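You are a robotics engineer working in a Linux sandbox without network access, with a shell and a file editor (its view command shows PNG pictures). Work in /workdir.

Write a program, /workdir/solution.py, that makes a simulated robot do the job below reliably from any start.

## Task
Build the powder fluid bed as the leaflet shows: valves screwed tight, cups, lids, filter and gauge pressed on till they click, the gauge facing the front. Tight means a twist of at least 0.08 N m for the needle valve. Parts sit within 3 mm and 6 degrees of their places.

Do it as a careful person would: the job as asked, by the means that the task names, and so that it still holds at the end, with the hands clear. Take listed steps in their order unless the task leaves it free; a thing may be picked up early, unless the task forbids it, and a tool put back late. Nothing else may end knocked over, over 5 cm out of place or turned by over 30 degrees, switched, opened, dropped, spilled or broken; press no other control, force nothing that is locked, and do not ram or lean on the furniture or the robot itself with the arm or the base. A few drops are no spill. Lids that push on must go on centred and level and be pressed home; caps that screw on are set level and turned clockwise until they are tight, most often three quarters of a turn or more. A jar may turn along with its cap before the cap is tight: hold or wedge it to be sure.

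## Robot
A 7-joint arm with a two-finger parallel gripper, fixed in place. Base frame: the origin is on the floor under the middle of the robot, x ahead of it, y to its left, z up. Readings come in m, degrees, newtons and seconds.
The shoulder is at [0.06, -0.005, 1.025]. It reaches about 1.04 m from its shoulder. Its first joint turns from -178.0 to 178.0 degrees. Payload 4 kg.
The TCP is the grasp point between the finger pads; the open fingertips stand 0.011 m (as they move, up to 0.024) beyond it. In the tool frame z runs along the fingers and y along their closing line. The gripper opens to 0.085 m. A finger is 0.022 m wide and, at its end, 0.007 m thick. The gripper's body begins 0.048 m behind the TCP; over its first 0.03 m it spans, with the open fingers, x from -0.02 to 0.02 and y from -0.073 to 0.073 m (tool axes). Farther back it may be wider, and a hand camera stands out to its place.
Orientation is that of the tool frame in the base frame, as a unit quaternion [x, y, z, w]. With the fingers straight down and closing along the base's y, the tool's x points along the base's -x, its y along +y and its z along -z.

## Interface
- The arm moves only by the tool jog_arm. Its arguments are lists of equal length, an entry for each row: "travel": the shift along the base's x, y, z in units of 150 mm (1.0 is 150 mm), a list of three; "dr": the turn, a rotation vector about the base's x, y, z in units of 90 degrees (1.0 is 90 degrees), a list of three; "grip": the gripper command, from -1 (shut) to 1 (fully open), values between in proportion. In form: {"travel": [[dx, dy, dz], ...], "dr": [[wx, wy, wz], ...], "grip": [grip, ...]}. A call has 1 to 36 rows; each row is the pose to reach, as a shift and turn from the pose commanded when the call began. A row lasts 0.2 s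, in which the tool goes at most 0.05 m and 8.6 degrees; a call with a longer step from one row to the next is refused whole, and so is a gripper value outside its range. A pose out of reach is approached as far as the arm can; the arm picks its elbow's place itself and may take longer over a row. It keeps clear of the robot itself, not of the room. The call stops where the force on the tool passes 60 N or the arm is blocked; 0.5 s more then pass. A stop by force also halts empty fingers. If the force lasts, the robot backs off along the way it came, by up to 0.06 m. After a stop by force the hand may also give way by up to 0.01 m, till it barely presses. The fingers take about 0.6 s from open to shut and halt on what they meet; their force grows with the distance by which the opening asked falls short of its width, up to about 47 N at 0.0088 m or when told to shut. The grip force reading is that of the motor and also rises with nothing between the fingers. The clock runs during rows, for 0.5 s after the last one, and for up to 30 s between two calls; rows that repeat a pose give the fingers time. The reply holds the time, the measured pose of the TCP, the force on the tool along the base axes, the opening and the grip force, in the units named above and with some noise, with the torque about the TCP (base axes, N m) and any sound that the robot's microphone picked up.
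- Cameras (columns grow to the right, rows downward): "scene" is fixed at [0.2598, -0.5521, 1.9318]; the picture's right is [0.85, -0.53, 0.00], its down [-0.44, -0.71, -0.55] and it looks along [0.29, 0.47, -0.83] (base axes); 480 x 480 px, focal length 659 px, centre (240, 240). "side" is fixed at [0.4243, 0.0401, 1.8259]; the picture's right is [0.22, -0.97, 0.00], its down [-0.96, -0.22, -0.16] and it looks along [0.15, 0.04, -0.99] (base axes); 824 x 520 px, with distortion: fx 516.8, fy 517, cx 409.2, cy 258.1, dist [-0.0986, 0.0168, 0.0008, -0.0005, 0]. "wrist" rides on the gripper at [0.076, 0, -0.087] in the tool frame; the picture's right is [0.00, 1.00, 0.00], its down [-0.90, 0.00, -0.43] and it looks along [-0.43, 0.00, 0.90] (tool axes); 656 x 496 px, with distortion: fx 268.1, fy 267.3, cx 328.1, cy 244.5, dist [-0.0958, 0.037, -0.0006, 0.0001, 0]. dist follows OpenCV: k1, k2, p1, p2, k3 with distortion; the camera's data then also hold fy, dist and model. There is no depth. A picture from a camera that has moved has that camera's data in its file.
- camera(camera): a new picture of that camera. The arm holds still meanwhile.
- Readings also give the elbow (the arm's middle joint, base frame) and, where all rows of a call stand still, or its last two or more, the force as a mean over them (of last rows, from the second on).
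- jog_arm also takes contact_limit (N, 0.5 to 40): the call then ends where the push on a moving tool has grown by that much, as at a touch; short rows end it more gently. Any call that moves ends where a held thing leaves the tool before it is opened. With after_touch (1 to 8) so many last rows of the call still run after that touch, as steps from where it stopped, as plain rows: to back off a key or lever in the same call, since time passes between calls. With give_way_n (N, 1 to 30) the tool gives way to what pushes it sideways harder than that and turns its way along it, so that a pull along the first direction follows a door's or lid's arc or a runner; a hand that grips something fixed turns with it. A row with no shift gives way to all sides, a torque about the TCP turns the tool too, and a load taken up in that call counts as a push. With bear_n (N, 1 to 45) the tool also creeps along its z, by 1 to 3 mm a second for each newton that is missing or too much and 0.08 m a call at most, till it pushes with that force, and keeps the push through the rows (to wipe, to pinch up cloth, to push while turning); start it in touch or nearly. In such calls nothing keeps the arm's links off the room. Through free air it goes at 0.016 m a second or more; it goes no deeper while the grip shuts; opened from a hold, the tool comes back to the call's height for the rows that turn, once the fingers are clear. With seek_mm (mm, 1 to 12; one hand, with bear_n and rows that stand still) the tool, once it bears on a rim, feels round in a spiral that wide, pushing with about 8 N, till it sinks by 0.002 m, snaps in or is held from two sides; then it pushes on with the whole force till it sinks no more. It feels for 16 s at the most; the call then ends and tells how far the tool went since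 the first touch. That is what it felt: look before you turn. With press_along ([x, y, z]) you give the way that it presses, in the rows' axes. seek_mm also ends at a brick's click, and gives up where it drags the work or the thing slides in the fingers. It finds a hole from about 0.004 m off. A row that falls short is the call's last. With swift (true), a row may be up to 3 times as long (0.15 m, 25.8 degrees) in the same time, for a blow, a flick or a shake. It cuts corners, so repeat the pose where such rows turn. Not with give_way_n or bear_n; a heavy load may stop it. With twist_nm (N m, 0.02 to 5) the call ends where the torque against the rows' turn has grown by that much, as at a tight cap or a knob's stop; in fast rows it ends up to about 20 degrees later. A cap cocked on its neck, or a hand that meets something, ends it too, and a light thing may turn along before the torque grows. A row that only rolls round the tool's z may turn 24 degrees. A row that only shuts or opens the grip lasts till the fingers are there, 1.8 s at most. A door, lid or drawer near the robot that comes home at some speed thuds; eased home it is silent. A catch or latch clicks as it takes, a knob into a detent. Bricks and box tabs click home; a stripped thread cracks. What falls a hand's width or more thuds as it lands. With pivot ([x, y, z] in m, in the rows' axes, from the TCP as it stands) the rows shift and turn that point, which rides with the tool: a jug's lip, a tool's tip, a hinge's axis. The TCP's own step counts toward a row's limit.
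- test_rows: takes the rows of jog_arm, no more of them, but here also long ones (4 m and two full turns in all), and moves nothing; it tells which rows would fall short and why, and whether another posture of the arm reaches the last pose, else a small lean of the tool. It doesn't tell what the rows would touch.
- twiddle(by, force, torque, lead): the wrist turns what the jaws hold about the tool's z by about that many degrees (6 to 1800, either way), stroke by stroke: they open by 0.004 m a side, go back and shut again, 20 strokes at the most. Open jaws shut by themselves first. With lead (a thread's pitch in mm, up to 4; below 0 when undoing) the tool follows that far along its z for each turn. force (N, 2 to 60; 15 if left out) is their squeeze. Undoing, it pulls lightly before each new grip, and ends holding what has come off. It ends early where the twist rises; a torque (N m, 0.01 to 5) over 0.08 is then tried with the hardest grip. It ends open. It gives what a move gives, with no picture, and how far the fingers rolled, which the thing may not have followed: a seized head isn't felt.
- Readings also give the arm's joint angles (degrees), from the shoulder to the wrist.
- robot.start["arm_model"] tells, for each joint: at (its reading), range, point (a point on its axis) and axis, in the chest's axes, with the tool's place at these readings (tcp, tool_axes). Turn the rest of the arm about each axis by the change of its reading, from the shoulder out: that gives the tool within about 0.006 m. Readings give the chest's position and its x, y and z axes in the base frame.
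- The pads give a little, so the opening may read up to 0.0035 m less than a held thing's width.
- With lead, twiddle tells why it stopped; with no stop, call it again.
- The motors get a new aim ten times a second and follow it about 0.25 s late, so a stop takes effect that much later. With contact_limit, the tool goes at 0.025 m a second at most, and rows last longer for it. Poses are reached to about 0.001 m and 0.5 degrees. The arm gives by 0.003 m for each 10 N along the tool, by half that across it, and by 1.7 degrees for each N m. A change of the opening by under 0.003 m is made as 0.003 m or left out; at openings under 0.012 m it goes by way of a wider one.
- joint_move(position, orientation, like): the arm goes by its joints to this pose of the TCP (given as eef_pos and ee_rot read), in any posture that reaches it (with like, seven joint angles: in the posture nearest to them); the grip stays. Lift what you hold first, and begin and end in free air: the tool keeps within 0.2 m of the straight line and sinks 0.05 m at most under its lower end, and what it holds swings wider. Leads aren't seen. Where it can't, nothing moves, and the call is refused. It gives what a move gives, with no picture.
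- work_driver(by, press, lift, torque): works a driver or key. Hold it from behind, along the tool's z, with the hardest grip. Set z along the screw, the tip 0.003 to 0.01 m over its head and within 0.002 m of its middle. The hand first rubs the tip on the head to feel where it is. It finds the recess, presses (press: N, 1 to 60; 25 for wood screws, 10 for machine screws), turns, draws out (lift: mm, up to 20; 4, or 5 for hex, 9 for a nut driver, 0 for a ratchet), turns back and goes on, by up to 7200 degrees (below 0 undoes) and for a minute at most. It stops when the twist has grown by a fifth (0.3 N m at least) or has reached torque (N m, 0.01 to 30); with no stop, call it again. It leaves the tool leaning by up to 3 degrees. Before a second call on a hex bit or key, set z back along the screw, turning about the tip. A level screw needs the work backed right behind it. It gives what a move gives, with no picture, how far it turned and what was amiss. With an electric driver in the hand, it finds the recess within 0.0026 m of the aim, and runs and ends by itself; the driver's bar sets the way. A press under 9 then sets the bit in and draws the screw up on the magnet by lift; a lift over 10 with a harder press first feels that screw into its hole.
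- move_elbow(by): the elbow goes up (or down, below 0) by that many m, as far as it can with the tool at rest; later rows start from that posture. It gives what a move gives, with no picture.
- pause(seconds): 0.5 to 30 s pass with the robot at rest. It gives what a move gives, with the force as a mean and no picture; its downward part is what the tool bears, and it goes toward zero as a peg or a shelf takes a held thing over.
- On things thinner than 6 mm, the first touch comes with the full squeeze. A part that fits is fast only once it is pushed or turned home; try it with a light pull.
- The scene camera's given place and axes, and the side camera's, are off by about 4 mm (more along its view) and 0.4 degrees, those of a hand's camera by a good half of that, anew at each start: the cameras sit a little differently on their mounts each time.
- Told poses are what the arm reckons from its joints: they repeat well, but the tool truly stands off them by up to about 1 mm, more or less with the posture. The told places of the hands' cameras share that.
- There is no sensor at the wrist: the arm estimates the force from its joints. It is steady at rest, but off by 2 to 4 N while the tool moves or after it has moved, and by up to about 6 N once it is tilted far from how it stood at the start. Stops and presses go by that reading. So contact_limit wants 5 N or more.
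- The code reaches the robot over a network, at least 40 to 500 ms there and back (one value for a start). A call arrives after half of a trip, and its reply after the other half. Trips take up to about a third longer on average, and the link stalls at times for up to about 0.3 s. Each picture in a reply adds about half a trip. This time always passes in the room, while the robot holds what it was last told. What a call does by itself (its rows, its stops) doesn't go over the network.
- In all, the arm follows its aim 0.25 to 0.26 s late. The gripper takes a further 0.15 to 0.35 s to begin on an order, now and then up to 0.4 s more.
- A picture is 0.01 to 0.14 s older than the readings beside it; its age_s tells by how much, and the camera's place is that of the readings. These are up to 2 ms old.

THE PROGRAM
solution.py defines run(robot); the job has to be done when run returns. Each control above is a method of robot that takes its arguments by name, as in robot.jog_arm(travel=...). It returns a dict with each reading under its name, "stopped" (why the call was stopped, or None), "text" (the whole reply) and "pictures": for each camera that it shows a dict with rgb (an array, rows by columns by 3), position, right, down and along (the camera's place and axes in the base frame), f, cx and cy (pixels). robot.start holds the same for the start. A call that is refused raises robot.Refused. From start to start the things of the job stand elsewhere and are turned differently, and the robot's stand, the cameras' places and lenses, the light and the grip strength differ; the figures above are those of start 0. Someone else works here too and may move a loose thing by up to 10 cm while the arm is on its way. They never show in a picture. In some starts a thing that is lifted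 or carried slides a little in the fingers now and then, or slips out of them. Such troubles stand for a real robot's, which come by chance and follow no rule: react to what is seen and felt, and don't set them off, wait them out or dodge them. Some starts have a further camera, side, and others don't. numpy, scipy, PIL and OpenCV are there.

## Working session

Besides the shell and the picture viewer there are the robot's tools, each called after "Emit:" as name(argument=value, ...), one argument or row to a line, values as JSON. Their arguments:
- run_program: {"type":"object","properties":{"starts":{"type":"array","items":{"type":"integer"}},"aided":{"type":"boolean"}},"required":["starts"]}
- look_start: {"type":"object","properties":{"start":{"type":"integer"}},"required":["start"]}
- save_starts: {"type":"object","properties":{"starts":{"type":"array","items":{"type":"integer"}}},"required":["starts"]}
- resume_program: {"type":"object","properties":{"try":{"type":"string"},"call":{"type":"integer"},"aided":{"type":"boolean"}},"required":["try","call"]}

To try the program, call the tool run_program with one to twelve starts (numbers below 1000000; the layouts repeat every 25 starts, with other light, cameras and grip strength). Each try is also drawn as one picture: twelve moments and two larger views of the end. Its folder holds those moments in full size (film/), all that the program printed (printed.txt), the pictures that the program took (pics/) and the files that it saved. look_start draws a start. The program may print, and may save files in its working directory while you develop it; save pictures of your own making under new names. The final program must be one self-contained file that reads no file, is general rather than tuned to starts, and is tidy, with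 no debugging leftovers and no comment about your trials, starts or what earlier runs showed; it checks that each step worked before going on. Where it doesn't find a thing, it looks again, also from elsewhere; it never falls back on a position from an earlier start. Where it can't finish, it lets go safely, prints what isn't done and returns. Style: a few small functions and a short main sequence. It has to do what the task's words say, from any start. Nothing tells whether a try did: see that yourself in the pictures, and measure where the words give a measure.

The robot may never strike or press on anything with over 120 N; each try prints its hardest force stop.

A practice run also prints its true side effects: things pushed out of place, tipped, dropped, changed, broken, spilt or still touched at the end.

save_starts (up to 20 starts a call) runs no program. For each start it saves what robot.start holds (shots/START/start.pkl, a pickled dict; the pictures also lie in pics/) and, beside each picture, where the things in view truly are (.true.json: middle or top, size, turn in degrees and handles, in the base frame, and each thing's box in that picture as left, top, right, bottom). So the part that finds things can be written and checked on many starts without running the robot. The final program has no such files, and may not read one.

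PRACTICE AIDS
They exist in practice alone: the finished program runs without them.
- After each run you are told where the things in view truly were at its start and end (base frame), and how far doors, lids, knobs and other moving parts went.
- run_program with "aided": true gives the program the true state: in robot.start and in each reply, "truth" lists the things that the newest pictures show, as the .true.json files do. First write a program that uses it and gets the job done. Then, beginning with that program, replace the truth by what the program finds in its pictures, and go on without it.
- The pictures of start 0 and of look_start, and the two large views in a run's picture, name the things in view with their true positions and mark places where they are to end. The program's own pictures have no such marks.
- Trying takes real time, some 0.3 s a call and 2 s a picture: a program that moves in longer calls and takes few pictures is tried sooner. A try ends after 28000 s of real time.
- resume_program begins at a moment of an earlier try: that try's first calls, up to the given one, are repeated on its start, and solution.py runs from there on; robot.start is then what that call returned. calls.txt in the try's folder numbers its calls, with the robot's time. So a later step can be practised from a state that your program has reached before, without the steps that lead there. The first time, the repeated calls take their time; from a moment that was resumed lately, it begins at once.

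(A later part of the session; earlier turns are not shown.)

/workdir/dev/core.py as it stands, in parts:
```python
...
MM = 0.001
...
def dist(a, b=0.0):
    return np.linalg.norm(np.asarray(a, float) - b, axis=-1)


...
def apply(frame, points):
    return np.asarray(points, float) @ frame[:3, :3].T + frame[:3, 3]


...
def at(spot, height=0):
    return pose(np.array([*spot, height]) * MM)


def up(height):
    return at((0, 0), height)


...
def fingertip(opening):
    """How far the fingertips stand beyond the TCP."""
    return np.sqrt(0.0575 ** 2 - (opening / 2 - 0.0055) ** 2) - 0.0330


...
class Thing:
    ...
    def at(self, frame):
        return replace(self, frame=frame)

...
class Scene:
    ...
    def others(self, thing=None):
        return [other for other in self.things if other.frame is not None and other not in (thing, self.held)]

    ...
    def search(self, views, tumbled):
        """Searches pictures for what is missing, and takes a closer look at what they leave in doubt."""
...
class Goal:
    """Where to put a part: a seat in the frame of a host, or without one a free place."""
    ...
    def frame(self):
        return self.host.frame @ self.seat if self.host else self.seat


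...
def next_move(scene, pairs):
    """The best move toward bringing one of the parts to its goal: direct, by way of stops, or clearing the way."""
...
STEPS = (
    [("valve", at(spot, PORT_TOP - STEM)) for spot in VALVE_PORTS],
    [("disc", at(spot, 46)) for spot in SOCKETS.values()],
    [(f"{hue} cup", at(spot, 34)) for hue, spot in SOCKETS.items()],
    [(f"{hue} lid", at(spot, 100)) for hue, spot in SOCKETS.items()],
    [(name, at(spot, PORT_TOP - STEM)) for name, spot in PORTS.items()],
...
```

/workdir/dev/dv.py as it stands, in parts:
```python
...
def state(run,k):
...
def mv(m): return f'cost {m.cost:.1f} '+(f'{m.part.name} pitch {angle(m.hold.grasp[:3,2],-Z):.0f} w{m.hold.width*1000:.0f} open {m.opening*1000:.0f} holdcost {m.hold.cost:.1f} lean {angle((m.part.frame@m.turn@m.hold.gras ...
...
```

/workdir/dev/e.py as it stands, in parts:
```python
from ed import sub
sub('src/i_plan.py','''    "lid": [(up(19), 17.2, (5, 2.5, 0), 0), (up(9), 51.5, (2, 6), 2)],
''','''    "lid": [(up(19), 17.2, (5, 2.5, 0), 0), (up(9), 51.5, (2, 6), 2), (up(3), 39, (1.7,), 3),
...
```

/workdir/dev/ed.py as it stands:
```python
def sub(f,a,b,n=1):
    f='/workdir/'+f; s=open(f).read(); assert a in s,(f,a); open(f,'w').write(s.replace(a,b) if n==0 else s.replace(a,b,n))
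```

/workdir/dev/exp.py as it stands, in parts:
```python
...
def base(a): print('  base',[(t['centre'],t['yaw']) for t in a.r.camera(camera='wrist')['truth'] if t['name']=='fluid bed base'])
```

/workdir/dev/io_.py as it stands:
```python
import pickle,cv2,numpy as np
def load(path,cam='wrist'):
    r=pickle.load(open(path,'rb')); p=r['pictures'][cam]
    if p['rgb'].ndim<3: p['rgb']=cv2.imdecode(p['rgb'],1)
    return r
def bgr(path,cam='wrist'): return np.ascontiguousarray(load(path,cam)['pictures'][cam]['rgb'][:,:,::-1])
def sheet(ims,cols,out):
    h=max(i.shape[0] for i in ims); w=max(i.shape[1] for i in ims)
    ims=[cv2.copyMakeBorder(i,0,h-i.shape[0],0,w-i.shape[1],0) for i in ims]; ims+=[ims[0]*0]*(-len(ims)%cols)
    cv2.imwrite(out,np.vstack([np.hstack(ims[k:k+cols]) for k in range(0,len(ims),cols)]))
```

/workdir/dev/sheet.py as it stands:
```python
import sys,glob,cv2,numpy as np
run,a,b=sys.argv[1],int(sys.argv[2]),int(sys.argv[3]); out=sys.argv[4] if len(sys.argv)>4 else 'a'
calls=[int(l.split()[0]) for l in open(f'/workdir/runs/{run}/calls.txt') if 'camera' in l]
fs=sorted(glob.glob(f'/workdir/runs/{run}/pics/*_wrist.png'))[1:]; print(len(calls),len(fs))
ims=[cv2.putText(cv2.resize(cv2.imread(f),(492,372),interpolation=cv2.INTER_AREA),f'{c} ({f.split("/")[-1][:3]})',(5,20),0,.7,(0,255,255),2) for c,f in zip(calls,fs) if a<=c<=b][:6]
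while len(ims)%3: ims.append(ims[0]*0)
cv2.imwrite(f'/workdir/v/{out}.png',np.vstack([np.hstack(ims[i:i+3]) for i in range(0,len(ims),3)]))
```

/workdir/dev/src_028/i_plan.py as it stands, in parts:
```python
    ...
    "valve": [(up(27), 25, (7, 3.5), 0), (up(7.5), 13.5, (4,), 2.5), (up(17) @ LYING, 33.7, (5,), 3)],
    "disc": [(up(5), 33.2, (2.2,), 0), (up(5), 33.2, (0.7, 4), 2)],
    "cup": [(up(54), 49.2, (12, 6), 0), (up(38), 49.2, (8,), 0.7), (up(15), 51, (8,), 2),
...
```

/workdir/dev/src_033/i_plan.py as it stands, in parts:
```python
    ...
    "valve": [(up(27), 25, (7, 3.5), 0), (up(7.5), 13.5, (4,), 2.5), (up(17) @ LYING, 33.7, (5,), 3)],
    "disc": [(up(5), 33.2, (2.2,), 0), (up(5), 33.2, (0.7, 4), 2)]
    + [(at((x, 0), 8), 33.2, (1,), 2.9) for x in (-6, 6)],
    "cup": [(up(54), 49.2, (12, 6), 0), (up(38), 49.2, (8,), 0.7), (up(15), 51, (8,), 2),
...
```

View /workdir/v/a.png

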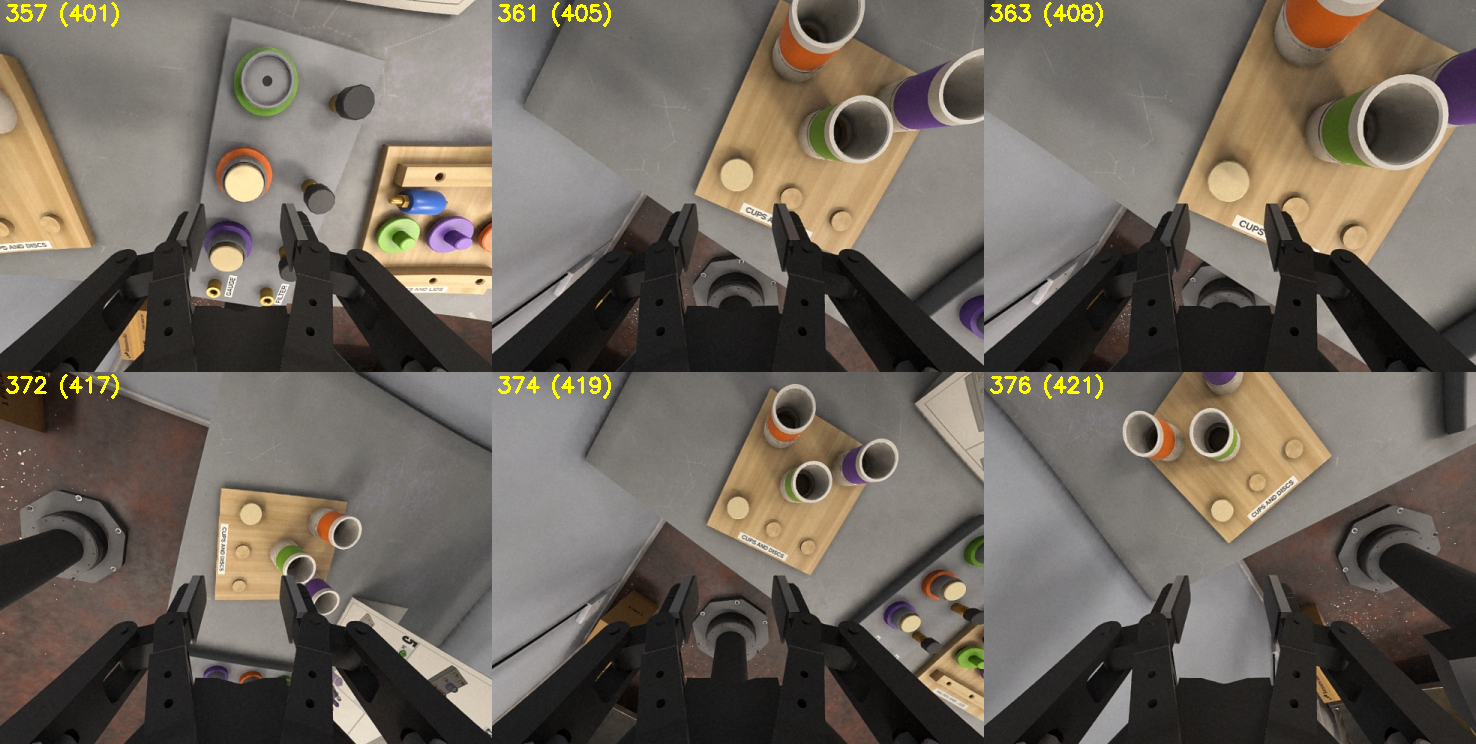

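View /workdir/v/b.png

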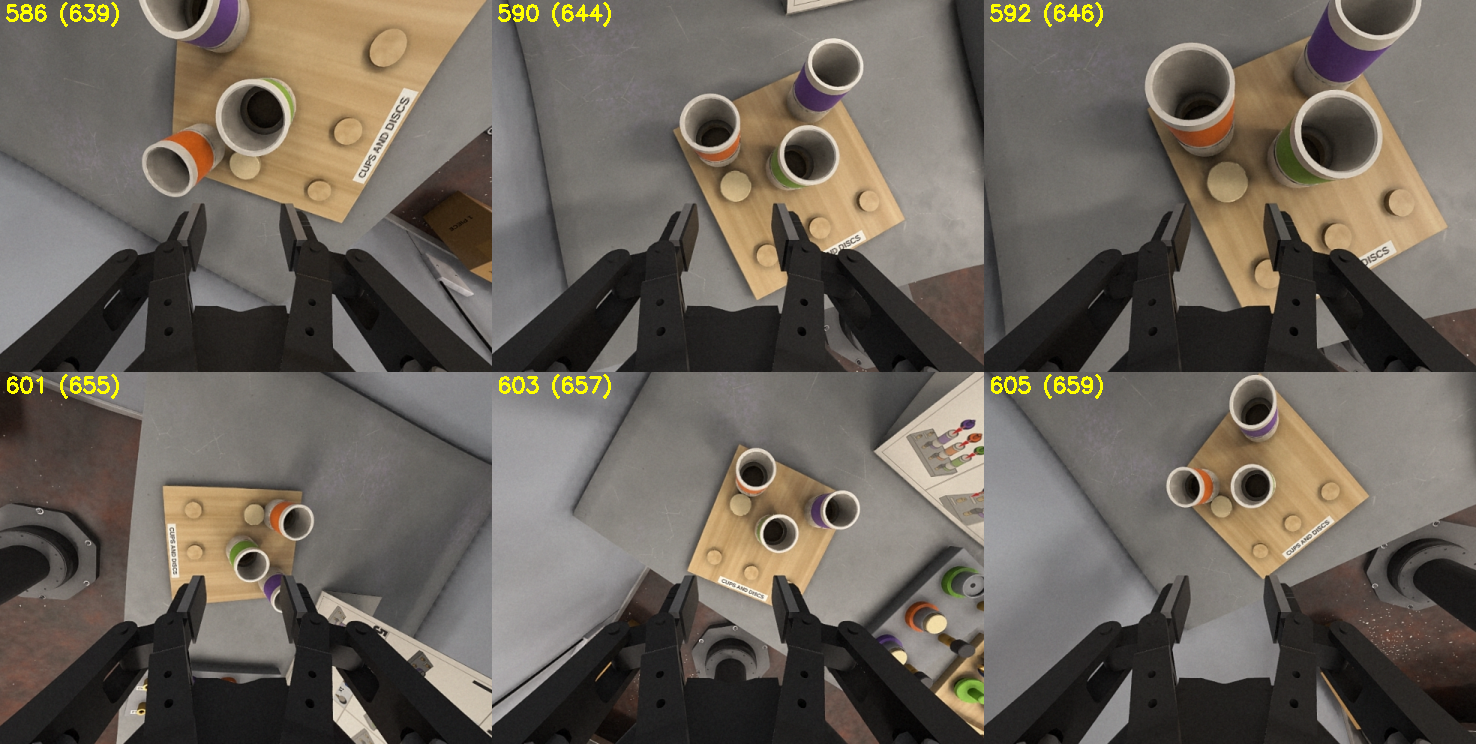

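```bash
cd /workdir; grep "PLAN.*disc" runs/027_start209/log.txt | cut -c1-150; cat > dev/t_disc.py <<'EOF'
from dv import *
import re
for run in ('027_start209','028_start307','014_start32','021_start82'):
    log=open(f'/workdir/runs/{run}/log.txt').read().split('\n'); k=0
    for l in log:
        m=re.match(r'#\d+ pic (\d+)',l)
        if m: k=int(m[1])
        if l.startswith('PLAN') and ' disc ' in l and run[:3]!='014':
            v,sc=state(run,k); sc.held=None; c=np.array(eval(re.search(r'disc (\[.*?\])',l)[1]))/1000; g=np.array(eval(re.findall(r'\[.*?\]',l)[-1]))/1000
            t=min((t for t in sc.things if t.name=='disc' and t.frame is not None),key=lambda t:dist(t.middle,c))
            seat=min((s for _,s in STEPS[1]),key=lambda s:dist((sc.base.frame@s)[:3,3],g))
            m=next_move(sc,[(t,Goal(sc.base,seat))])
            tip=apply(m.hold.grasp,Z*fingertip(m.hold.width)) if m.part else 0
            print(run,'| was',l.split('cost')[1][:5],re.search(r'pitch.*->',l)[0],'| now',mv(m)[:62],np.round(tip/MM,1))
EOF
python3 dev/t_disc.py
```

```text
PLAN 2.0s cost 1.5 disc [650.4, 315.1, 762.9] pitch 0 w33 open 49 holdcost 0.0 -> base [666.0, 91.0, 786.0] tilt 0
PLAN 1.1s cost 2.4 disc [636.9, 379.7, 762.5] pitch 7 w33 open 49 holdcost 0.0 -> base [750.0, 84.0, 786.0] tilt 0
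PLAN 0.8s cost 5.5 disc [623.3, 444.2, 762.7] pitch 15 w33 open 49 holdcost 2.1 -> base [835.0, 77.0, 787.0] tilt 0
027_start209 | was  1.5  pitch 0 w33 open 49 holdcost 0.0 -> | now cost 1.5 disc pitch 0 w33 open 49 holdcost 0.0 lean 0 -> base  [0.  0.  2.8]
027_start209 | was  2.4  pitch 7 w33 open 49 holdcost 0.0 -> | now cost 2.4 disc pitch 7 w33 open 49 holdcost 0.0 lean 8 -> base  [-0.3  0.   2.8]
027_start209 | was  5.5  pitch 15 w33 open 49 holdcost 2.1 -> | now cost 4.3 disc pitch 15 w33 open 49 holdcost 3.0 lean 15 -> bas [5.7 0.  7. ]
028_start307 | was  2.2  pitch 0 w33 open 49 holdcost 0.0 -> | now cost 2.2 disc pitch 0 w33 open 49 holdcost 0.0 lean 0 -> base  [0.  0.  2.8]
028_start307 | was  2.4  pitch 0 w33 open 49 holdcost 0.0 -> | now cost 2.4 disc pitch 0 w33 open 49 holdcost 0.0 lean 0 -> base  [0.  0.  2.8]
028_start307 | was  5.5  pitch 0 w33 open 49 holdcost 0.0 -> | now cost 3.5 disc pitch 7 w33 open 49 holdcost 2.9 lean 7 -> base  [5.9 0.  7. ]
028_start307 | was  2.6  pitch 7 w33 open 49 holdcost 0.0 -> | now cost 2.6 disc pitch 7 w33 open 49 holdcost 0.0 lean 8 -> base  [-0.3  0.   2.8]
021_start82 | was  2.1  pitch 0 w33 open 49 holdcost 0.0 -> | now cost 2.1 disc pitch 0 w33 open 49 holdcost 0.0 lean 0 -> base  [0.  0.  2.8]
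021_start82 | was  2.2  pitch 0 w33 open 49 holdcost 0.0 -> | now cost 2.2 disc pitch 0 w33 open 49 holdcost 0.0 lean 0 -> base  [0.  0.  2.8]
021_start82 | was  2.6  pitch 7 w33 open 49 holdcost 0.0 -> | now cost 2.6 disc pitch 7 w33 open 49 holdcost 0.0 lean 8 -> base  [-0.3  0.   2.8]
```

```bash
cd /workdir; cat > dev/e1.py <<'EOF'
from ed import sub
sub('src/i_plan.py','''    "disc": [(up(5), 33.2, (2.2,), 0), (up(5), 33.2, (0.7, 4), 2)]
    + [(at((x, 0), 8), 33.2, (1,), 2.9) for x in (-6, 6)],''','''    "disc": [(up(5), 33.2, (2.2,), 0), (up(5), 33.2, (0.7, 4), 2)],''')
EOF
python3 dev/e1.py; python3 build.py
cat > dev/t_replan.py <<'EOF'
from dv import *
import re
for run in [r.split('/')[-1] for p in sys.argv[1:] for r in sorted(glob.glob(f'/workdir/runs/{p}*'))]:
    k=n=0
    for l in open(f'/workdir/runs/{run}/log.txt'):
        m=re.match(r'#\d+ pic (\d+)',l)
        if m: k=int(m[1])
        m=re.match(r'PLAN \S+ cost (\S+) ([a-z ]+) (\[.*?\]) pitch (\d+) w(\d+)',l)
        if m and float(m[1])>2.8:
            v,sc=state(run,k); sc.held=None; name=m[2]; c=np.array(eval(m[3]))/1000
            S=pickle.load(open(f'/workdir/runs/{run}/s{max(j for j in range(k+1) if os.path.exists(f"/workdir/runs/{run}/s{j:03d}.pkl")):03d}.pkl','rb'))
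            t=min((t for t in sc.things if t.name==name and t.frame is not None),key=lambda t:dist(t.middle,c))
            seats=[s for st in STEPS for q,s in st if q==name and all(not np.allclose(s,u) for _,u in S['seats']) and all(o is t or not o.small or dist(o.frame[:3,3],(sc.base.frame@s)[:3,3])>.01 for o in sc.others())]
            if not seats: continue
            x=next_move(sc,[(t,Goal(sc.base,seats[0]))]); n+=1
            if not x.part or abs(x.cost-float(m[1]))>.35 or round(x.hold.width*1000)!=int(m[5]): print(run,'was',m[1],name,'pitch',m[4],'w',m[5],l.split('->')[1].split('[')[0],'| now',mv(x),flush=True)
    print(run,n,'checked',flush=True)
EOF
(timeout 570 python3 dev/t_replan.py 020 016 > /tmp/r1.txt 2>&1 & timeout 570 python3 dev/t_replan.py 021 027 > /tmp/r2.txt 2>&1; wait); cat /tmp/r1.txt /tmp/r2.txt | cut -c1-190; python3 dev/sheet.py 033_start1008 455 478 a; python3 dev/sheet.py 033_start1008 503 526 b
```

```text
020_start69 2 checked
020_start70 was 10.8 gauge pitch 52 w 39  base  | now cost 8.1 gauge pitch 15 w39 open 55 holdcost 3.5 lean 15 -> base [747.0, 29.0, 767.0] tilt 0
020_start70 2 checked
020_start71 2 checked
020_start72 1 checked
020_start73 4 checked
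020_start74 was 11.6 gauge pitch 52 w 39  base  | now cost 10.3 gauge pitch 38 w39 open 55 holdcost 3.8 lean 38 -> base [805.0, 29.0, 767.0] tilt 0
020_start74 1 checked
016_start62 6 checked
016_start63 3 checked
016_start64 4 checked
016_start65 9 checked
016_start66 2 checked
016_start67 2 checked
021_start75 3 checked
021_start76 1 checked
021_start77 4 checked
021_start79 2 checked
021_start81 4 checked
021_start82 2 checked
021_start93 0 checked
027_start209 4 checked
027_start224 was 11.5 gauge pitch 52 w 39  base  | now cost 10.2 gauge pitch 38 w39 open 55 holdcost 3.8 lean 38 -> base [804.0, 29.0, 767.0] tilt 0
027_start224 1 checked
027_start238 4 checked
027_start253 4 checked
027_start255 0 checked
027_start257 3 checked
114 114
114 114
```

View /workdir/v/b.png

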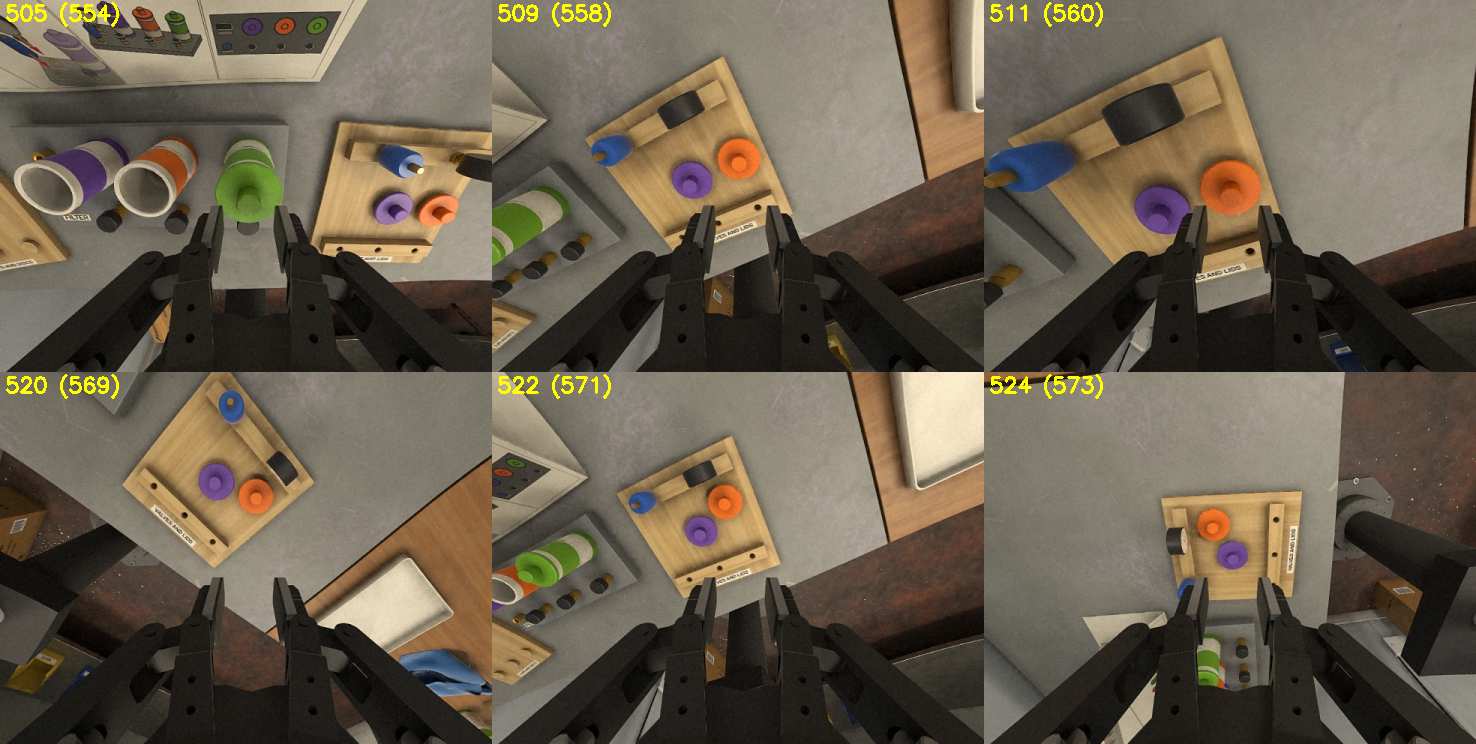

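```bash
cd /workdir; python3 build.py final; python3 -c "import ast;ast.parse(open('solution.py').read())"; cp -r src dev/src_034; diff dev/src_033/i_plan.py src/i_plan.py; md5sum solution.py
```

```text
11,12c11
<     "disc": [(up(5), 33.2, (2.2,), 0), (up(5), 33.2, (0.7, 4), 2)]
<     + [(at((x, 0), 8), 33.2, (1,), 2.9) for x in (-6, 6)],
---
>     "disc": [(up(5), 33.2, (2.2,), 0), (up(5), 33.2, (0.7, 4), 2)],
59e1af5f7d61d9c3e78b62d62e1c8af5  solution.py
```

Emit:
run_program(
  starts=[1032,1034,1036,1020,1024,1012,1013,1014],
)

```text
start 1032: the program ran to its end; ended at 1113 s after 581 calls; force stops 0; side effects: none; picture: runs/034_start1032/film.png
truly, at the start (base frame, m): fluid bed base middle [0.709, 0.054, 0.765], turned -87.0 degrees; porous disc middle [0.623, 0.422, 0.763], turned 0.0 degrees; porous disc middle [0.624, 0.356, 0.763], turned 0.0 degrees; porous disc middle [0.624, 0.29, 0.763], turned 0.0 degrees; powder cup middle [0.771, 0.31, 0.777], turned -95.0 degrees; cup lid middle [0.657, -0.267, 0.765], turned -89.0 degrees; needle valve middle [0.586, -0.209, 0.772], turned -89.0 degrees; powder cup middle [0.76, 0.417, 0.788], turned -90.0 degrees; cup lid middle [0.658, -0.333, 0.765], turned -89.0 degrees; needle valve middle [0.587, -0.269, 0.772], turned -89.0 degrees; powder cup middle [0.7, 0.357, 0.788], turned -90.0 degrees; cup lid middle [0.649, -0.183, 0.765], turned -21.0 degrees; needle valve middle [0.588, -0.329, 0.772], turned -89.0 degrees; air gauge middle [0.735, -0.311, 0.787], turned -89.0 degrees; air filter middle [0.734, -0.221, 0.788], turned -89.0 degrees; valve and lid board middle [0.655, -0.268, 0.753], turned -89.0 degrees
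truly, at the end (base frame, m): fluid bed base middle [0.709, 0.053, 0.765], turned -87.0 degrees; porous disc middle [0.746, -0.06, 0.791], turned -50.0 degrees; porous disc middle [0.74, 0.025, 0.791], turned -17.0 degrees; porous disc middle [0.736, 0.11, 0.791], turned -32.0 degrees; powder cup middle [0.736, 0.11, 0.81], turned -94.0 degrees; cup lid middle [0.736, 0.11, 0.853], turned -57.0 degrees; needle valve middle [0.666, 0.105, 0.783], turned -66.0 degrees; powder cup middle [0.741, 0.025, 0.81], turned -120.0 degrees; cup lid middle [0.741, 0.025, 0.853], turned -51.0 degrees; needle valve middle [0.676, -0.064, 0.783], turned -79.0 degrees; powder cup middle [0.746, -0.06, 0.81], turned -144.0 degrees; cup lid middle [0.746, -0.06, 0.853], turned -16.0 degrees; needle valve middle [0.671, 0.021, 0.783], turned -42.0 degrees; air gauge middle [0.736, 0.183, 0.799], turned -86.0 degrees; air filter middle [0.666, 0.179, 0.8], turned -57.0 degrees; valve and lid board middle [0.655, -0.267, 0.753], turned -89.0 degrees
The fluid bed is built.

start 1034: the program ran to its end; ended at 1225 s after 666 calls; force stops 0; side effects: none; picture: runs/034_start1034/film.png
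truly, at the start (base frame, m): fluid bed base middle [0.717, 0.058, 0.765], turned -5.0 degrees; porous disc middle [0.623, 0.445, 0.763], turned 12.0 degrees; porous disc middle [0.636, 0.38, 0.763], turned 12.0 degrees; porous disc middle [0.65, 0.316, 0.763], turned 12.0 degrees; powder cup middle [0.782, 0.349, 0.788], turned -78.0 degrees; cup lid middle [0.7, -0.177, 0.765], turned -83.0 degrees; needle valve middle [0.623, -0.126, 0.772], turned -83.0 degrees; powder cup middle [0.757, 0.467, 0.788], turned -78.0 degrees; cup lid middle [0.708, -0.243, 0.765], turned -83.0 degrees; needle valve middle [0.63, -0.186, 0.772], turned -83.0 degrees; powder cup middle [0.711, 0.396, 0.788], turned -78.0 degrees; cup lid middle [0.692, -0.112, 0.765], turned -83.0 degrees; needle valve middle [0.638, -0.245, 0.772], turned -83.0 degrees; air gauge middle [0.783, -0.212, 0.787], turned -83.0 degrees; air filter middle [0.743, -0.111, 0.766], turned -178.0 degrees; valve and lid board middle [0.698, -0.177, 0.753], turned -83.0 degrees
truly, at the end (base frame, m): fluid bed base middle [0.714, 0.056, 0.765], turned -6.0 degrees; porous disc middle [0.831, 0.074, 0.791], turned -23.0 degrees; porous disc middle [0.747, 0.083, 0.791], turned -2.0 degrees; porous disc middle [0.663, 0.092, 0.791], turned -4.0 degrees; powder cup middle [0.663, 0.092, 0.81], turned -90.0 degrees; cup lid middle [0.663, 0.092, 0.853], turned -52.0 degrees; needle valve middle [0.74, 0.013, 0.783], turned -82.0 degrees; powder cup middle [0.747, 0.083, 0.81], turned -108.0 degrees; cup lid middle [0.747, 0.083, 0.853], turned -45.0 degrees; needle valve middle [0.655, 0.022, 0.783], turned -73.0 degrees; powder cup middle [0.832, 0.074, 0.81], turned -94.0 degrees; cup lid middle [0.832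, 0.074, 0.853], turned -53.0 degrees; needle valve middle [0.824, 0.005, 0.783], turned -45.0 degrees; air gauge middle [0.59, 0.104, 0.799], turned -6.0 degrees; air filter middle [0.583, 0.035, 0.8], turned -132.0 degrees; valve and lid board middle [0.698, -0.177, 0.753], turned -83.0 degrees
The fluid bed is built.

start 1036: the program ran to its end; ended at 1404 s after 722 calls; force stops 0; side effects: none; picture: runs/034_start1036/film.png
truly, at the start (base frame, m): fluid bed base middle [0.674, 0.134, 0.765], turned -12.0 degrees; porous disc middle [0.593, 0.48, 0.763], turned -10.0 degrees; porous disc middle [0.581, 0.415, 0.763], turned -10.0 degrees; porous disc middle [0.57, 0.35, 0.763], turned -10.0 degrees; powder cup middle [0.726, 0.347, 0.777], turned 56.0 degrees; cup lid middle [0.655, -0.16, 0.765], turned -65.0 degrees; needle valve middle [0.567, -0.136, 0.772], turned -65.0 degrees; powder cup middle [0.738, 0.448, 0.777], turned 131.0 degrees; cup lid middle [0.683, -0.22, 0.765], turned -65.0 degrees; needle valve middle [0.592, -0.19, 0.772], turned -65.0 degrees; powder cup middle [0.656, 0.402, 0.788], turned -100.0 degrees; cup lid middle [0.627, -0.1, 0.765], turned -65.0 degrees; needle valve middle [0.617, -0.244, 0.772], turned -65.0 degrees; air gauge middle [0.745, -0.168, 0.787], turned -65.0 degrees; air filter middle [0.677, -0.098, 0.766], turned -176.0 degrees; valve and lid board middle [0.654, -0.161, 0.753], turned -65.0 degrees
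truly, at the end (base frame, m): fluid bed base middle [0.674, 0.134, 0.765], turned -12.0 degrees; porous disc middle [0.792, 0.139, 0.791], turned -27.0 degrees; porous disc middle [0.71, 0.157, 0.791], turned 6.0 degrees; porous disc middle [0.626, 0.175, 0.791], turned 16.0 degrees; powder cup middle [0.626, 0.175, 0.81], turned -43.0 degrees; cup lid middle [0.626, 0.175, 0.853], turned -22.0 degrees; needle valve middle [0.695, 0.089, 0.783], turned -39.0 degrees; powder cup middle [0.709, 0.157, 0.81], turned -58.0 degrees; cup lid middle [0.709, 0.157, 0.853], turned -32.0 degrees; needle valve middle [0.612, 0.107, 0.783], turned -25.0 degrees; powder cup middle [0.793, 0.139, 0.81], turned -114.0 degrees; cup lid middle [0.793, 0.139, 0.853], turned -29.0 degrees; needle valve middle [0.778, 0.071, 0.783], turned -33.0 degrees; air gauge middle [0.556, 0.196, 0.799], turned -13.0 degrees; air filter middle [0.541, 0.127, 0.8], turned -147.0 degrees; valve and lid board middle [0.654, -0.161, 0.753], turned -65.0 degrees
The fluid bed is built.

start 1020: the program ran to its end; ended at 1227 s after 588 calls; force stops 0; side effects: none; picture: runs/034_start1020/film.png
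truly, at the start (base frame, m): fluid bed base middle [0.617, 0.004, 0.765], turned -154.0 degrees; porous disc middle [0.529, 0.347, 0.763], turned 4.0 degrees; porous disc middle [0.534, 0.282, 0.763], turned 4.0 degrees; porous disc middle [0.539, 0.216, 0.763], turned 4.0 degrees; powder cup middle [0.656, 0.202, 0.777], turned 125.0 degrees; cup lid middle [0.615, -0.294, 0.765], turned -92.0 degrees; needle valve middle [0.548, -0.232, 0.772], turned -92.0 degrees; powder cup middle [0.665, 0.351, 0.788], turned -86.0 degrees; cup lid middle [0.613, -0.36, 0.765], turned -92.0 degrees; needle valve middle [0.545, -0.292, 0.772], turned -92.0 degrees; powder cup middle [0.61, 0.287, 0.788], turned -86.0 degrees; cup lid middle [0.618, -0.228, 0.765], turned -92.0 degrees; needle valve middle [0.543, -0.352, 0.772], turned -92.0 degrees; air gauge middle [0.692, -0.342, 0.787], turned -92.0 degrees; air filter middle [0.695, -0.252, 0.788], turned -92.0 degrees; cup and disc board middle [0.602, 0.287, 0.749], turned -86.0 degrees
truly, at the end (base frame, m): fluid bed base middle [0.617, 0.005, 0.765], turned -154.0 degrees; porous disc middle [0.526, -0.072, 0.791], turned -22.0 degrees; porous disc middle [0.679, 0.002, 0.791], turned -28.0 degrees; porous disc middle [0.602, -0.035, 0.791], turned -14.0 degrees; powder cup middle [0.68, 0.002, 0.81], turned 94.0 degrees; cup lid middle [0.68, 0.002, 0.853], turned -78.0 degrees; needle valve middle [0.496, -0.008, 0.783], turned -77.0 degrees; powder cup middle [0.603, -0.035, 0.81], turned -125.0 degrees; cup lid middle [0.603, -0.035, 0.853], turned -76.0 degrees; needle valve middle [0.573, 0.029, 0.783], turned -59.0 degrees; powder cup middle [0.526, -0.071, 0.81], turned -118.0 degrees; cup lid middle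 [0.526, -0.071, 0.853], turned -71.0 degrees; needle valve middle [0.649, 0.065, 0.783], turned -46.0 degrees; air gauge middle [0.748, 0.029, 0.799], turned -154.0 degrees; air filter middle [0.717, 0.092, 0.8], turned -65.0 degrees; cup and disc board middle [0.602, 0.287, 0.749], turned -86.0 degrees
Trying again: the fingers did not get the purple lid.
The fluid bed is built.

start 1024: the program ran to its end; ended at 1068 s after 589 calls; force stops 0; side effects: none; picture: runs/034_start1024/film.png
truly, at the start (base frame, m): fluid bed base middle [0.673, 0.015, 0.765], turned -159.0 degrees; porous disc middle [0.647, 0.387, 0.763], turned -13.0 degrees; porous disc middle [0.632, 0.323, 0.763], turned -13.0 degrees; porous disc middle [0.617, 0.258, 0.763], turned -13.0 degrees; powder cup middle [0.761, 0.208, 0.777], turned -175.0 degrees; cup lid middle [0.676, -0.314, 0.765], turned -91.0 degrees; needle valve middle [0.608, -0.252, 0.772], turned -91.0 degrees; powder cup middle [0.778, 0.35, 0.788], turned -103.0 degrees; cup lid middle [0.674, -0.38, 0.765], turned -91.0 degrees; needle valve middle [0.606, -0.312, 0.772], turned -91.0 degrees; powder cup middle [0.706, 0.305, 0.788], turned -103.0 degrees; cup lid middle [0.684, -0.229, 0.765], turned -180.0 degrees; needle valve middle [0.605, -0.372, 0.772], turned -91.0 degrees; air gauge middle [0.753, -0.361, 0.787], turned -91.0 degrees; air filter middle [0.755, -0.271, 0.788], turned -91.0 degrees; valve and lid board middle [0.674, -0.314, 0.753], turned -91.0 degrees
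truly, at the end (base frame, m): fluid bed base middle [0.673, 0.014, 0.765], turned -159.0 degrees; porous disc middle [0.577, -0.056, 0.791], turned -61.0 degrees; porous disc middle [0.656, -0.025, 0.791], turned -61.0 degrees; porous disc middle [0.735, 0.006, 0.791], turned -68.0 degrees; powder cup middle [0.735, 0.006, 0.81], turned 121.0 degrees; cup lid middle [0.735, 0.006, 0.853], turned -69.0 degrees; needle valve middle [0.71, 0.072, 0.783], turned -56.0 degrees; powder cup middle [0.656, -0.025, 0.81], turned -151.0 degrees; cup lid middle [0.656, -0.025, 0.853], turned -65.0 degrees; needle valve middle [0.63, 0.041, 0.783], turned -38.0 degrees; powder cup middle [0.577, -0.056, 0.81], turned -130.0 degrees; cup lid middle [0.577, -0.056, 0.853], turned -170.0 degrees; needle valve middle [0.551, 0.01, 0.783], turned -51.0 degrees; air gauge middle [0.805, 0.028, 0.799], turned -159.0 degrees; air filter middle [0.779, 0.094, 0.8], turned -67.0 degrees
Trying again: the fingers did not get the disc.
The fluid bed is built.

start 1012: the program ran to its end; ended at 1184 s after 652 calls; force stops 0; side effects: none; picture: runs/034_start1012/film.png
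truly, at the start (base frame, m): fluid bed base middle [0.682, 0.006, 0.765], turned -89.0 degrees; porous disc middle [0.602, 0.391, 0.763], turned 0.0 degrees; porous disc middle [0.602, 0.325, 0.763], turned 0.0 degrees; porous disc middle [0.601, 0.259, 0.763], turned 0.0 degrees; powder cup middle [0.755, 0.27, 0.777], turned -109.0 degrees; cup lid middle [0.666, -0.341, 0.765], turned -88.0 degrees; needle valve middle [0.594, -0.284, 0.772], turned -88.0 degrees; powder cup middle [0.751, 0.36, 0.777], turned -12.0 degrees; cup lid middle [0.669, -0.407, 0.765], turned -88.0 degrees; needle valve middle [0.596, -0.344, 0.772], turned -88.0 degrees; powder cup middle [0.678, 0.324, 0.788], turned -90.0 degrees; cup lid middle [0.663, -0.275, 0.765], turned -88.0 degrees; needle valve middle [0.599, -0.404, 0.772], turned -88.0 degrees; air gauge middle [0.746, -0.383, 0.787], turned -88.0 degrees; air filter middle [0.712, -0.268, 0.766], turned -176.0 degrees
truly, at the end (base frame, m): fluid bed base middle [0.682, 0.004, 0.765], turned -88.0 degrees; porous disc middle [0.715, -0.11, 0.791], turned -48.0 degrees; porous disc middle [0.713, -0.025, 0.791], turned -25.0 degrees; porous disc middle [0.71, 0.06, 0.791], turned -13.0 degrees; powder cup middle [0.711, 0.06, 0.81], turned 114.0 degrees; cup lid middle [0.711, 0.06, 0.853], turned -58.0 degrees; needle valve middle [0.641, 0.058, 0.783], turned -72.0 degrees; powder cup middle [0.713, -0.025, 0.81], turned -137.0 degrees; cup lid middle [0.713, -0.025, 0.853], turned -53.0 degrees; needle valve middle [0.643, -0.027, 0.783], turned -57.0 degrees; powder cup middle [0.715, -0.11, 0.81], turned -135.0 degrees; cup lid middle [0.715, -0.11, 0.853], turned -84.0 degrees; needle valve middle [0.645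, -0.112, 0.783], turned -52.0 degrees; air gauge middle [0.714, 0.133, 0.799], turned -88.0 degrees; air filter middle [0.644, 0.131, 0.8], turned 74.0 degrees
The fluid bed is built.

start 1013: the program ran to its end; ended at 1092 s after 569 calls; force stops 0; side effects: none; picture: runs/034_start1013/film.png
truly, at the start (base frame, m): fluid bed base middle [0.678, 0.004, 0.765], turned 10.0 degrees; porous disc middle [0.644, 0.38, 0.763], turned -23.0 degrees; porous disc middle [0.618, 0.319, 0.763], turned -23.0 degrees; porous disc middle [0.592, 0.258, 0.763], turned -23.0 degrees; powder cup middle [0.72, 0.211, 0.788], turned -113.0 degrees; cup lid middle [0.665, -0.333, 0.765], turned -105.0 degrees; needle valve middle [0.612, -0.258, 0.772], turned -105.0 degrees; powder cup middle [0.766, 0.321, 0.788], turned -113.0 degrees; cup lid middle [0.648, -0.397, 0.765], turned -105.0 degrees; needle valve middle [0.597, -0.316, 0.772], turned -105.0 degrees; powder cup middle [0.688, 0.29, 0.788], turned -113.0 degrees; cup lid middle [0.682, -0.27, 0.765], turned -105.0 degrees; needle valve middle [0.629, -0.509, 0.753], turned -21.0 degrees; air gauge middle [0.729, -0.397, 0.787], turned -105.0 degrees; air filter middle [0.752, -0.31, 0.788], turned -105.0 degrees; valve and lid board middle [0.663, -0.333, 0.753], turned -105.0 degrees
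truly, at the end (base frame, m): fluid bed base middle [0.676, 0.003, 0.765], turned 10.0 degrees; porous disc middle [0.785, 0.053, 0.791], turned -47.0 degrees; porous disc middle [0.616, 0.023, 0.791], turned -47.0 degrees; porous disc middle [0.701, 0.038, 0.791], turned -26.0 degrees; powder cup middle [0.617, 0.023, 0.81], turned -135.0 degrees; cup lid middle [0.617, 0.023, 0.853], turned -77.0 degrees; needle valve middle [0.629, -0.046, 0.783], turned -97.0 degrees; powder cup middle [0.701, 0.038, 0.81], turned -125.0 degrees; cup lid middle [0.701, 0.038, 0.853], turned -48.0 degrees; needle valve middle [0.713, -0.031, 0.783], turned -85.0 degrees; powder cup middle [0.784, 0.052, 0.81], turned -119.0 degrees; cup lid middle [0.784, 0.052, 0.853], turned -72.0 degrees; needle valve middle [0.796, -0.017, 0.783], turned 36.0 degrees; air gauge middle [0.544, 0.015, 0.799], turned 10.0 degrees; air filter middle [0.556, -0.054, 0.8], turned -94.0 degrees
The fluid bed is built.

start 1014: the program ran to its end; ended at 1140 s after 596 calls; force stops 0; side effects: none; picture: runs/034_start1014/film.png
truly, at the start (base frame, m): fluid bed base middle [0.624, -0.132, 0.765], turned 174.0 degrees; porous disc middle [0.579, 0.299, 0.763], turned -2.0 degrees; porous disc middle [0.577, 0.233, 0.763], turned -2.0 degrees; porous disc middle [0.575, 0.167, 0.763], turned -2.0 degrees; powder cup middle [0.698, 0.145, 0.777], turned 55.0 degrees; cup lid middle [0.645, -0.376, 0.765], turned -110.0 degrees; needle valve middle [0.6, -0.296, 0.772], turned -110.0 degrees; powder cup middle [0.715, 0.289, 0.788], turned -92.0 degrees; cup lid middle [0.589, -0.437, 0.765], turned -126.0 degrees; needle valve middle [0.579, -0.352, 0.772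], turned -110.0 degrees; powder cup middle [0.653, 0.231, 0.788], turned -92.0 degrees; cup lid middle [0.668, -0.314, 0.765], turned -110.0 degrees; needle valve middle [0.559, -0.409, 0.772], turned -110.0 degrees; air gauge middle [0.654, -0.435, 0.762], turned 81.0 degrees; air filter middle [0.734, -0.361, 0.788], turned -110.0 degrees; valve and lid board middle [0.643, -0.376, 0.753], turned -110.0 degrees
truly, at the end (base frame, m): fluid bed base middle [0.624, -0.133, 0.765], turned 174.0 degrees; porous disc middle [0.506, -0.152, 0.791], turned -24.0 degrees; porous disc middle [0.591, -0.16, 0.791], turned -27.0 degrees; porous disc middle [0.676, -0.169, 0.791], turned -26.0 degrees; powder cup middle [0.676, -0.169, 0.81], turned 76.0 degrees; cup lid middle [0.676, -0.169, 0.853], turned -94.0 degrees; needle valve middle [0.598, -0.091, 0.783], turned -96.0 degrees; powder cup middle [0.591, -0.16, 0.81], turned -143.0 degrees; cup lid middle [0.591, -0.16, 0.853], turned -118.0 degrees; needle valve middle [0.683, -0.099, 0.783], turned -82.0 degrees; powder cup middle [0.507, -0.152, 0.81], turned -126.0 degrees; cup lid middle [0.507, -0.152, 0.853], turned -99.0 degrees; needle valve middle [0.513, -0.082, 0.783], turned -59.0 degrees; air gauge middle [0.748, -0.181, 0.799], turned 174.0 degrees; air filter middle [0.755, -0.111, 0.8], turned -96.0 degrees; cup and disc board middle [0.645, 0.231, 0.749], turned -92.0 degrees
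The fluid bed is built.
```

```bash
cd /workdir; for s in 1020 1024; do echo $s $(grep joint_move runs/034_start$s/calls.txt | cut -d' ' -f1); done; cat > dev/miss.py <<'EOF'
import sys,glob,cv2,numpy as np
rows=[]
for run in sys.argv[1:]:
    L=[l.split() for l in open(f'/workdir/runs/{run}/calls.txt')]
    calls=[int(l[0]) for l in L if l[-1]=='camera']; fs=sorted(glob.glob(f'/workdir/runs/{run}/pics/*_wrist.png'))[1:]
    for j in [int(l[0]) for l in L if l[-1]=='joint_move'][1:-1]:
        k=sum(c<j for c in calls)
        if calls[k]-j<4 and calls[k+2]-j<9 and calls[k+1]-calls[k]<4:
            rows.append(np.hstack([cv2.putText(cv2.resize(cv2.imread(fs[i]),(492,372),interpolation=cv2.INTER_AREA),f'{run[-4:]} call {calls[i]}',(5,20),0,.7,(0,255,255),2) for i in (k-2,k-1,k+1)]))
cv2.imwrite('/workdir/v/a.png',np.vstack(rows)); print(len(rows))
EOF
python3 dev/miss.py 034_start1020 034_start1024
```

```text
1020 1 468 577 588
1024 1 327 579 589
2
```

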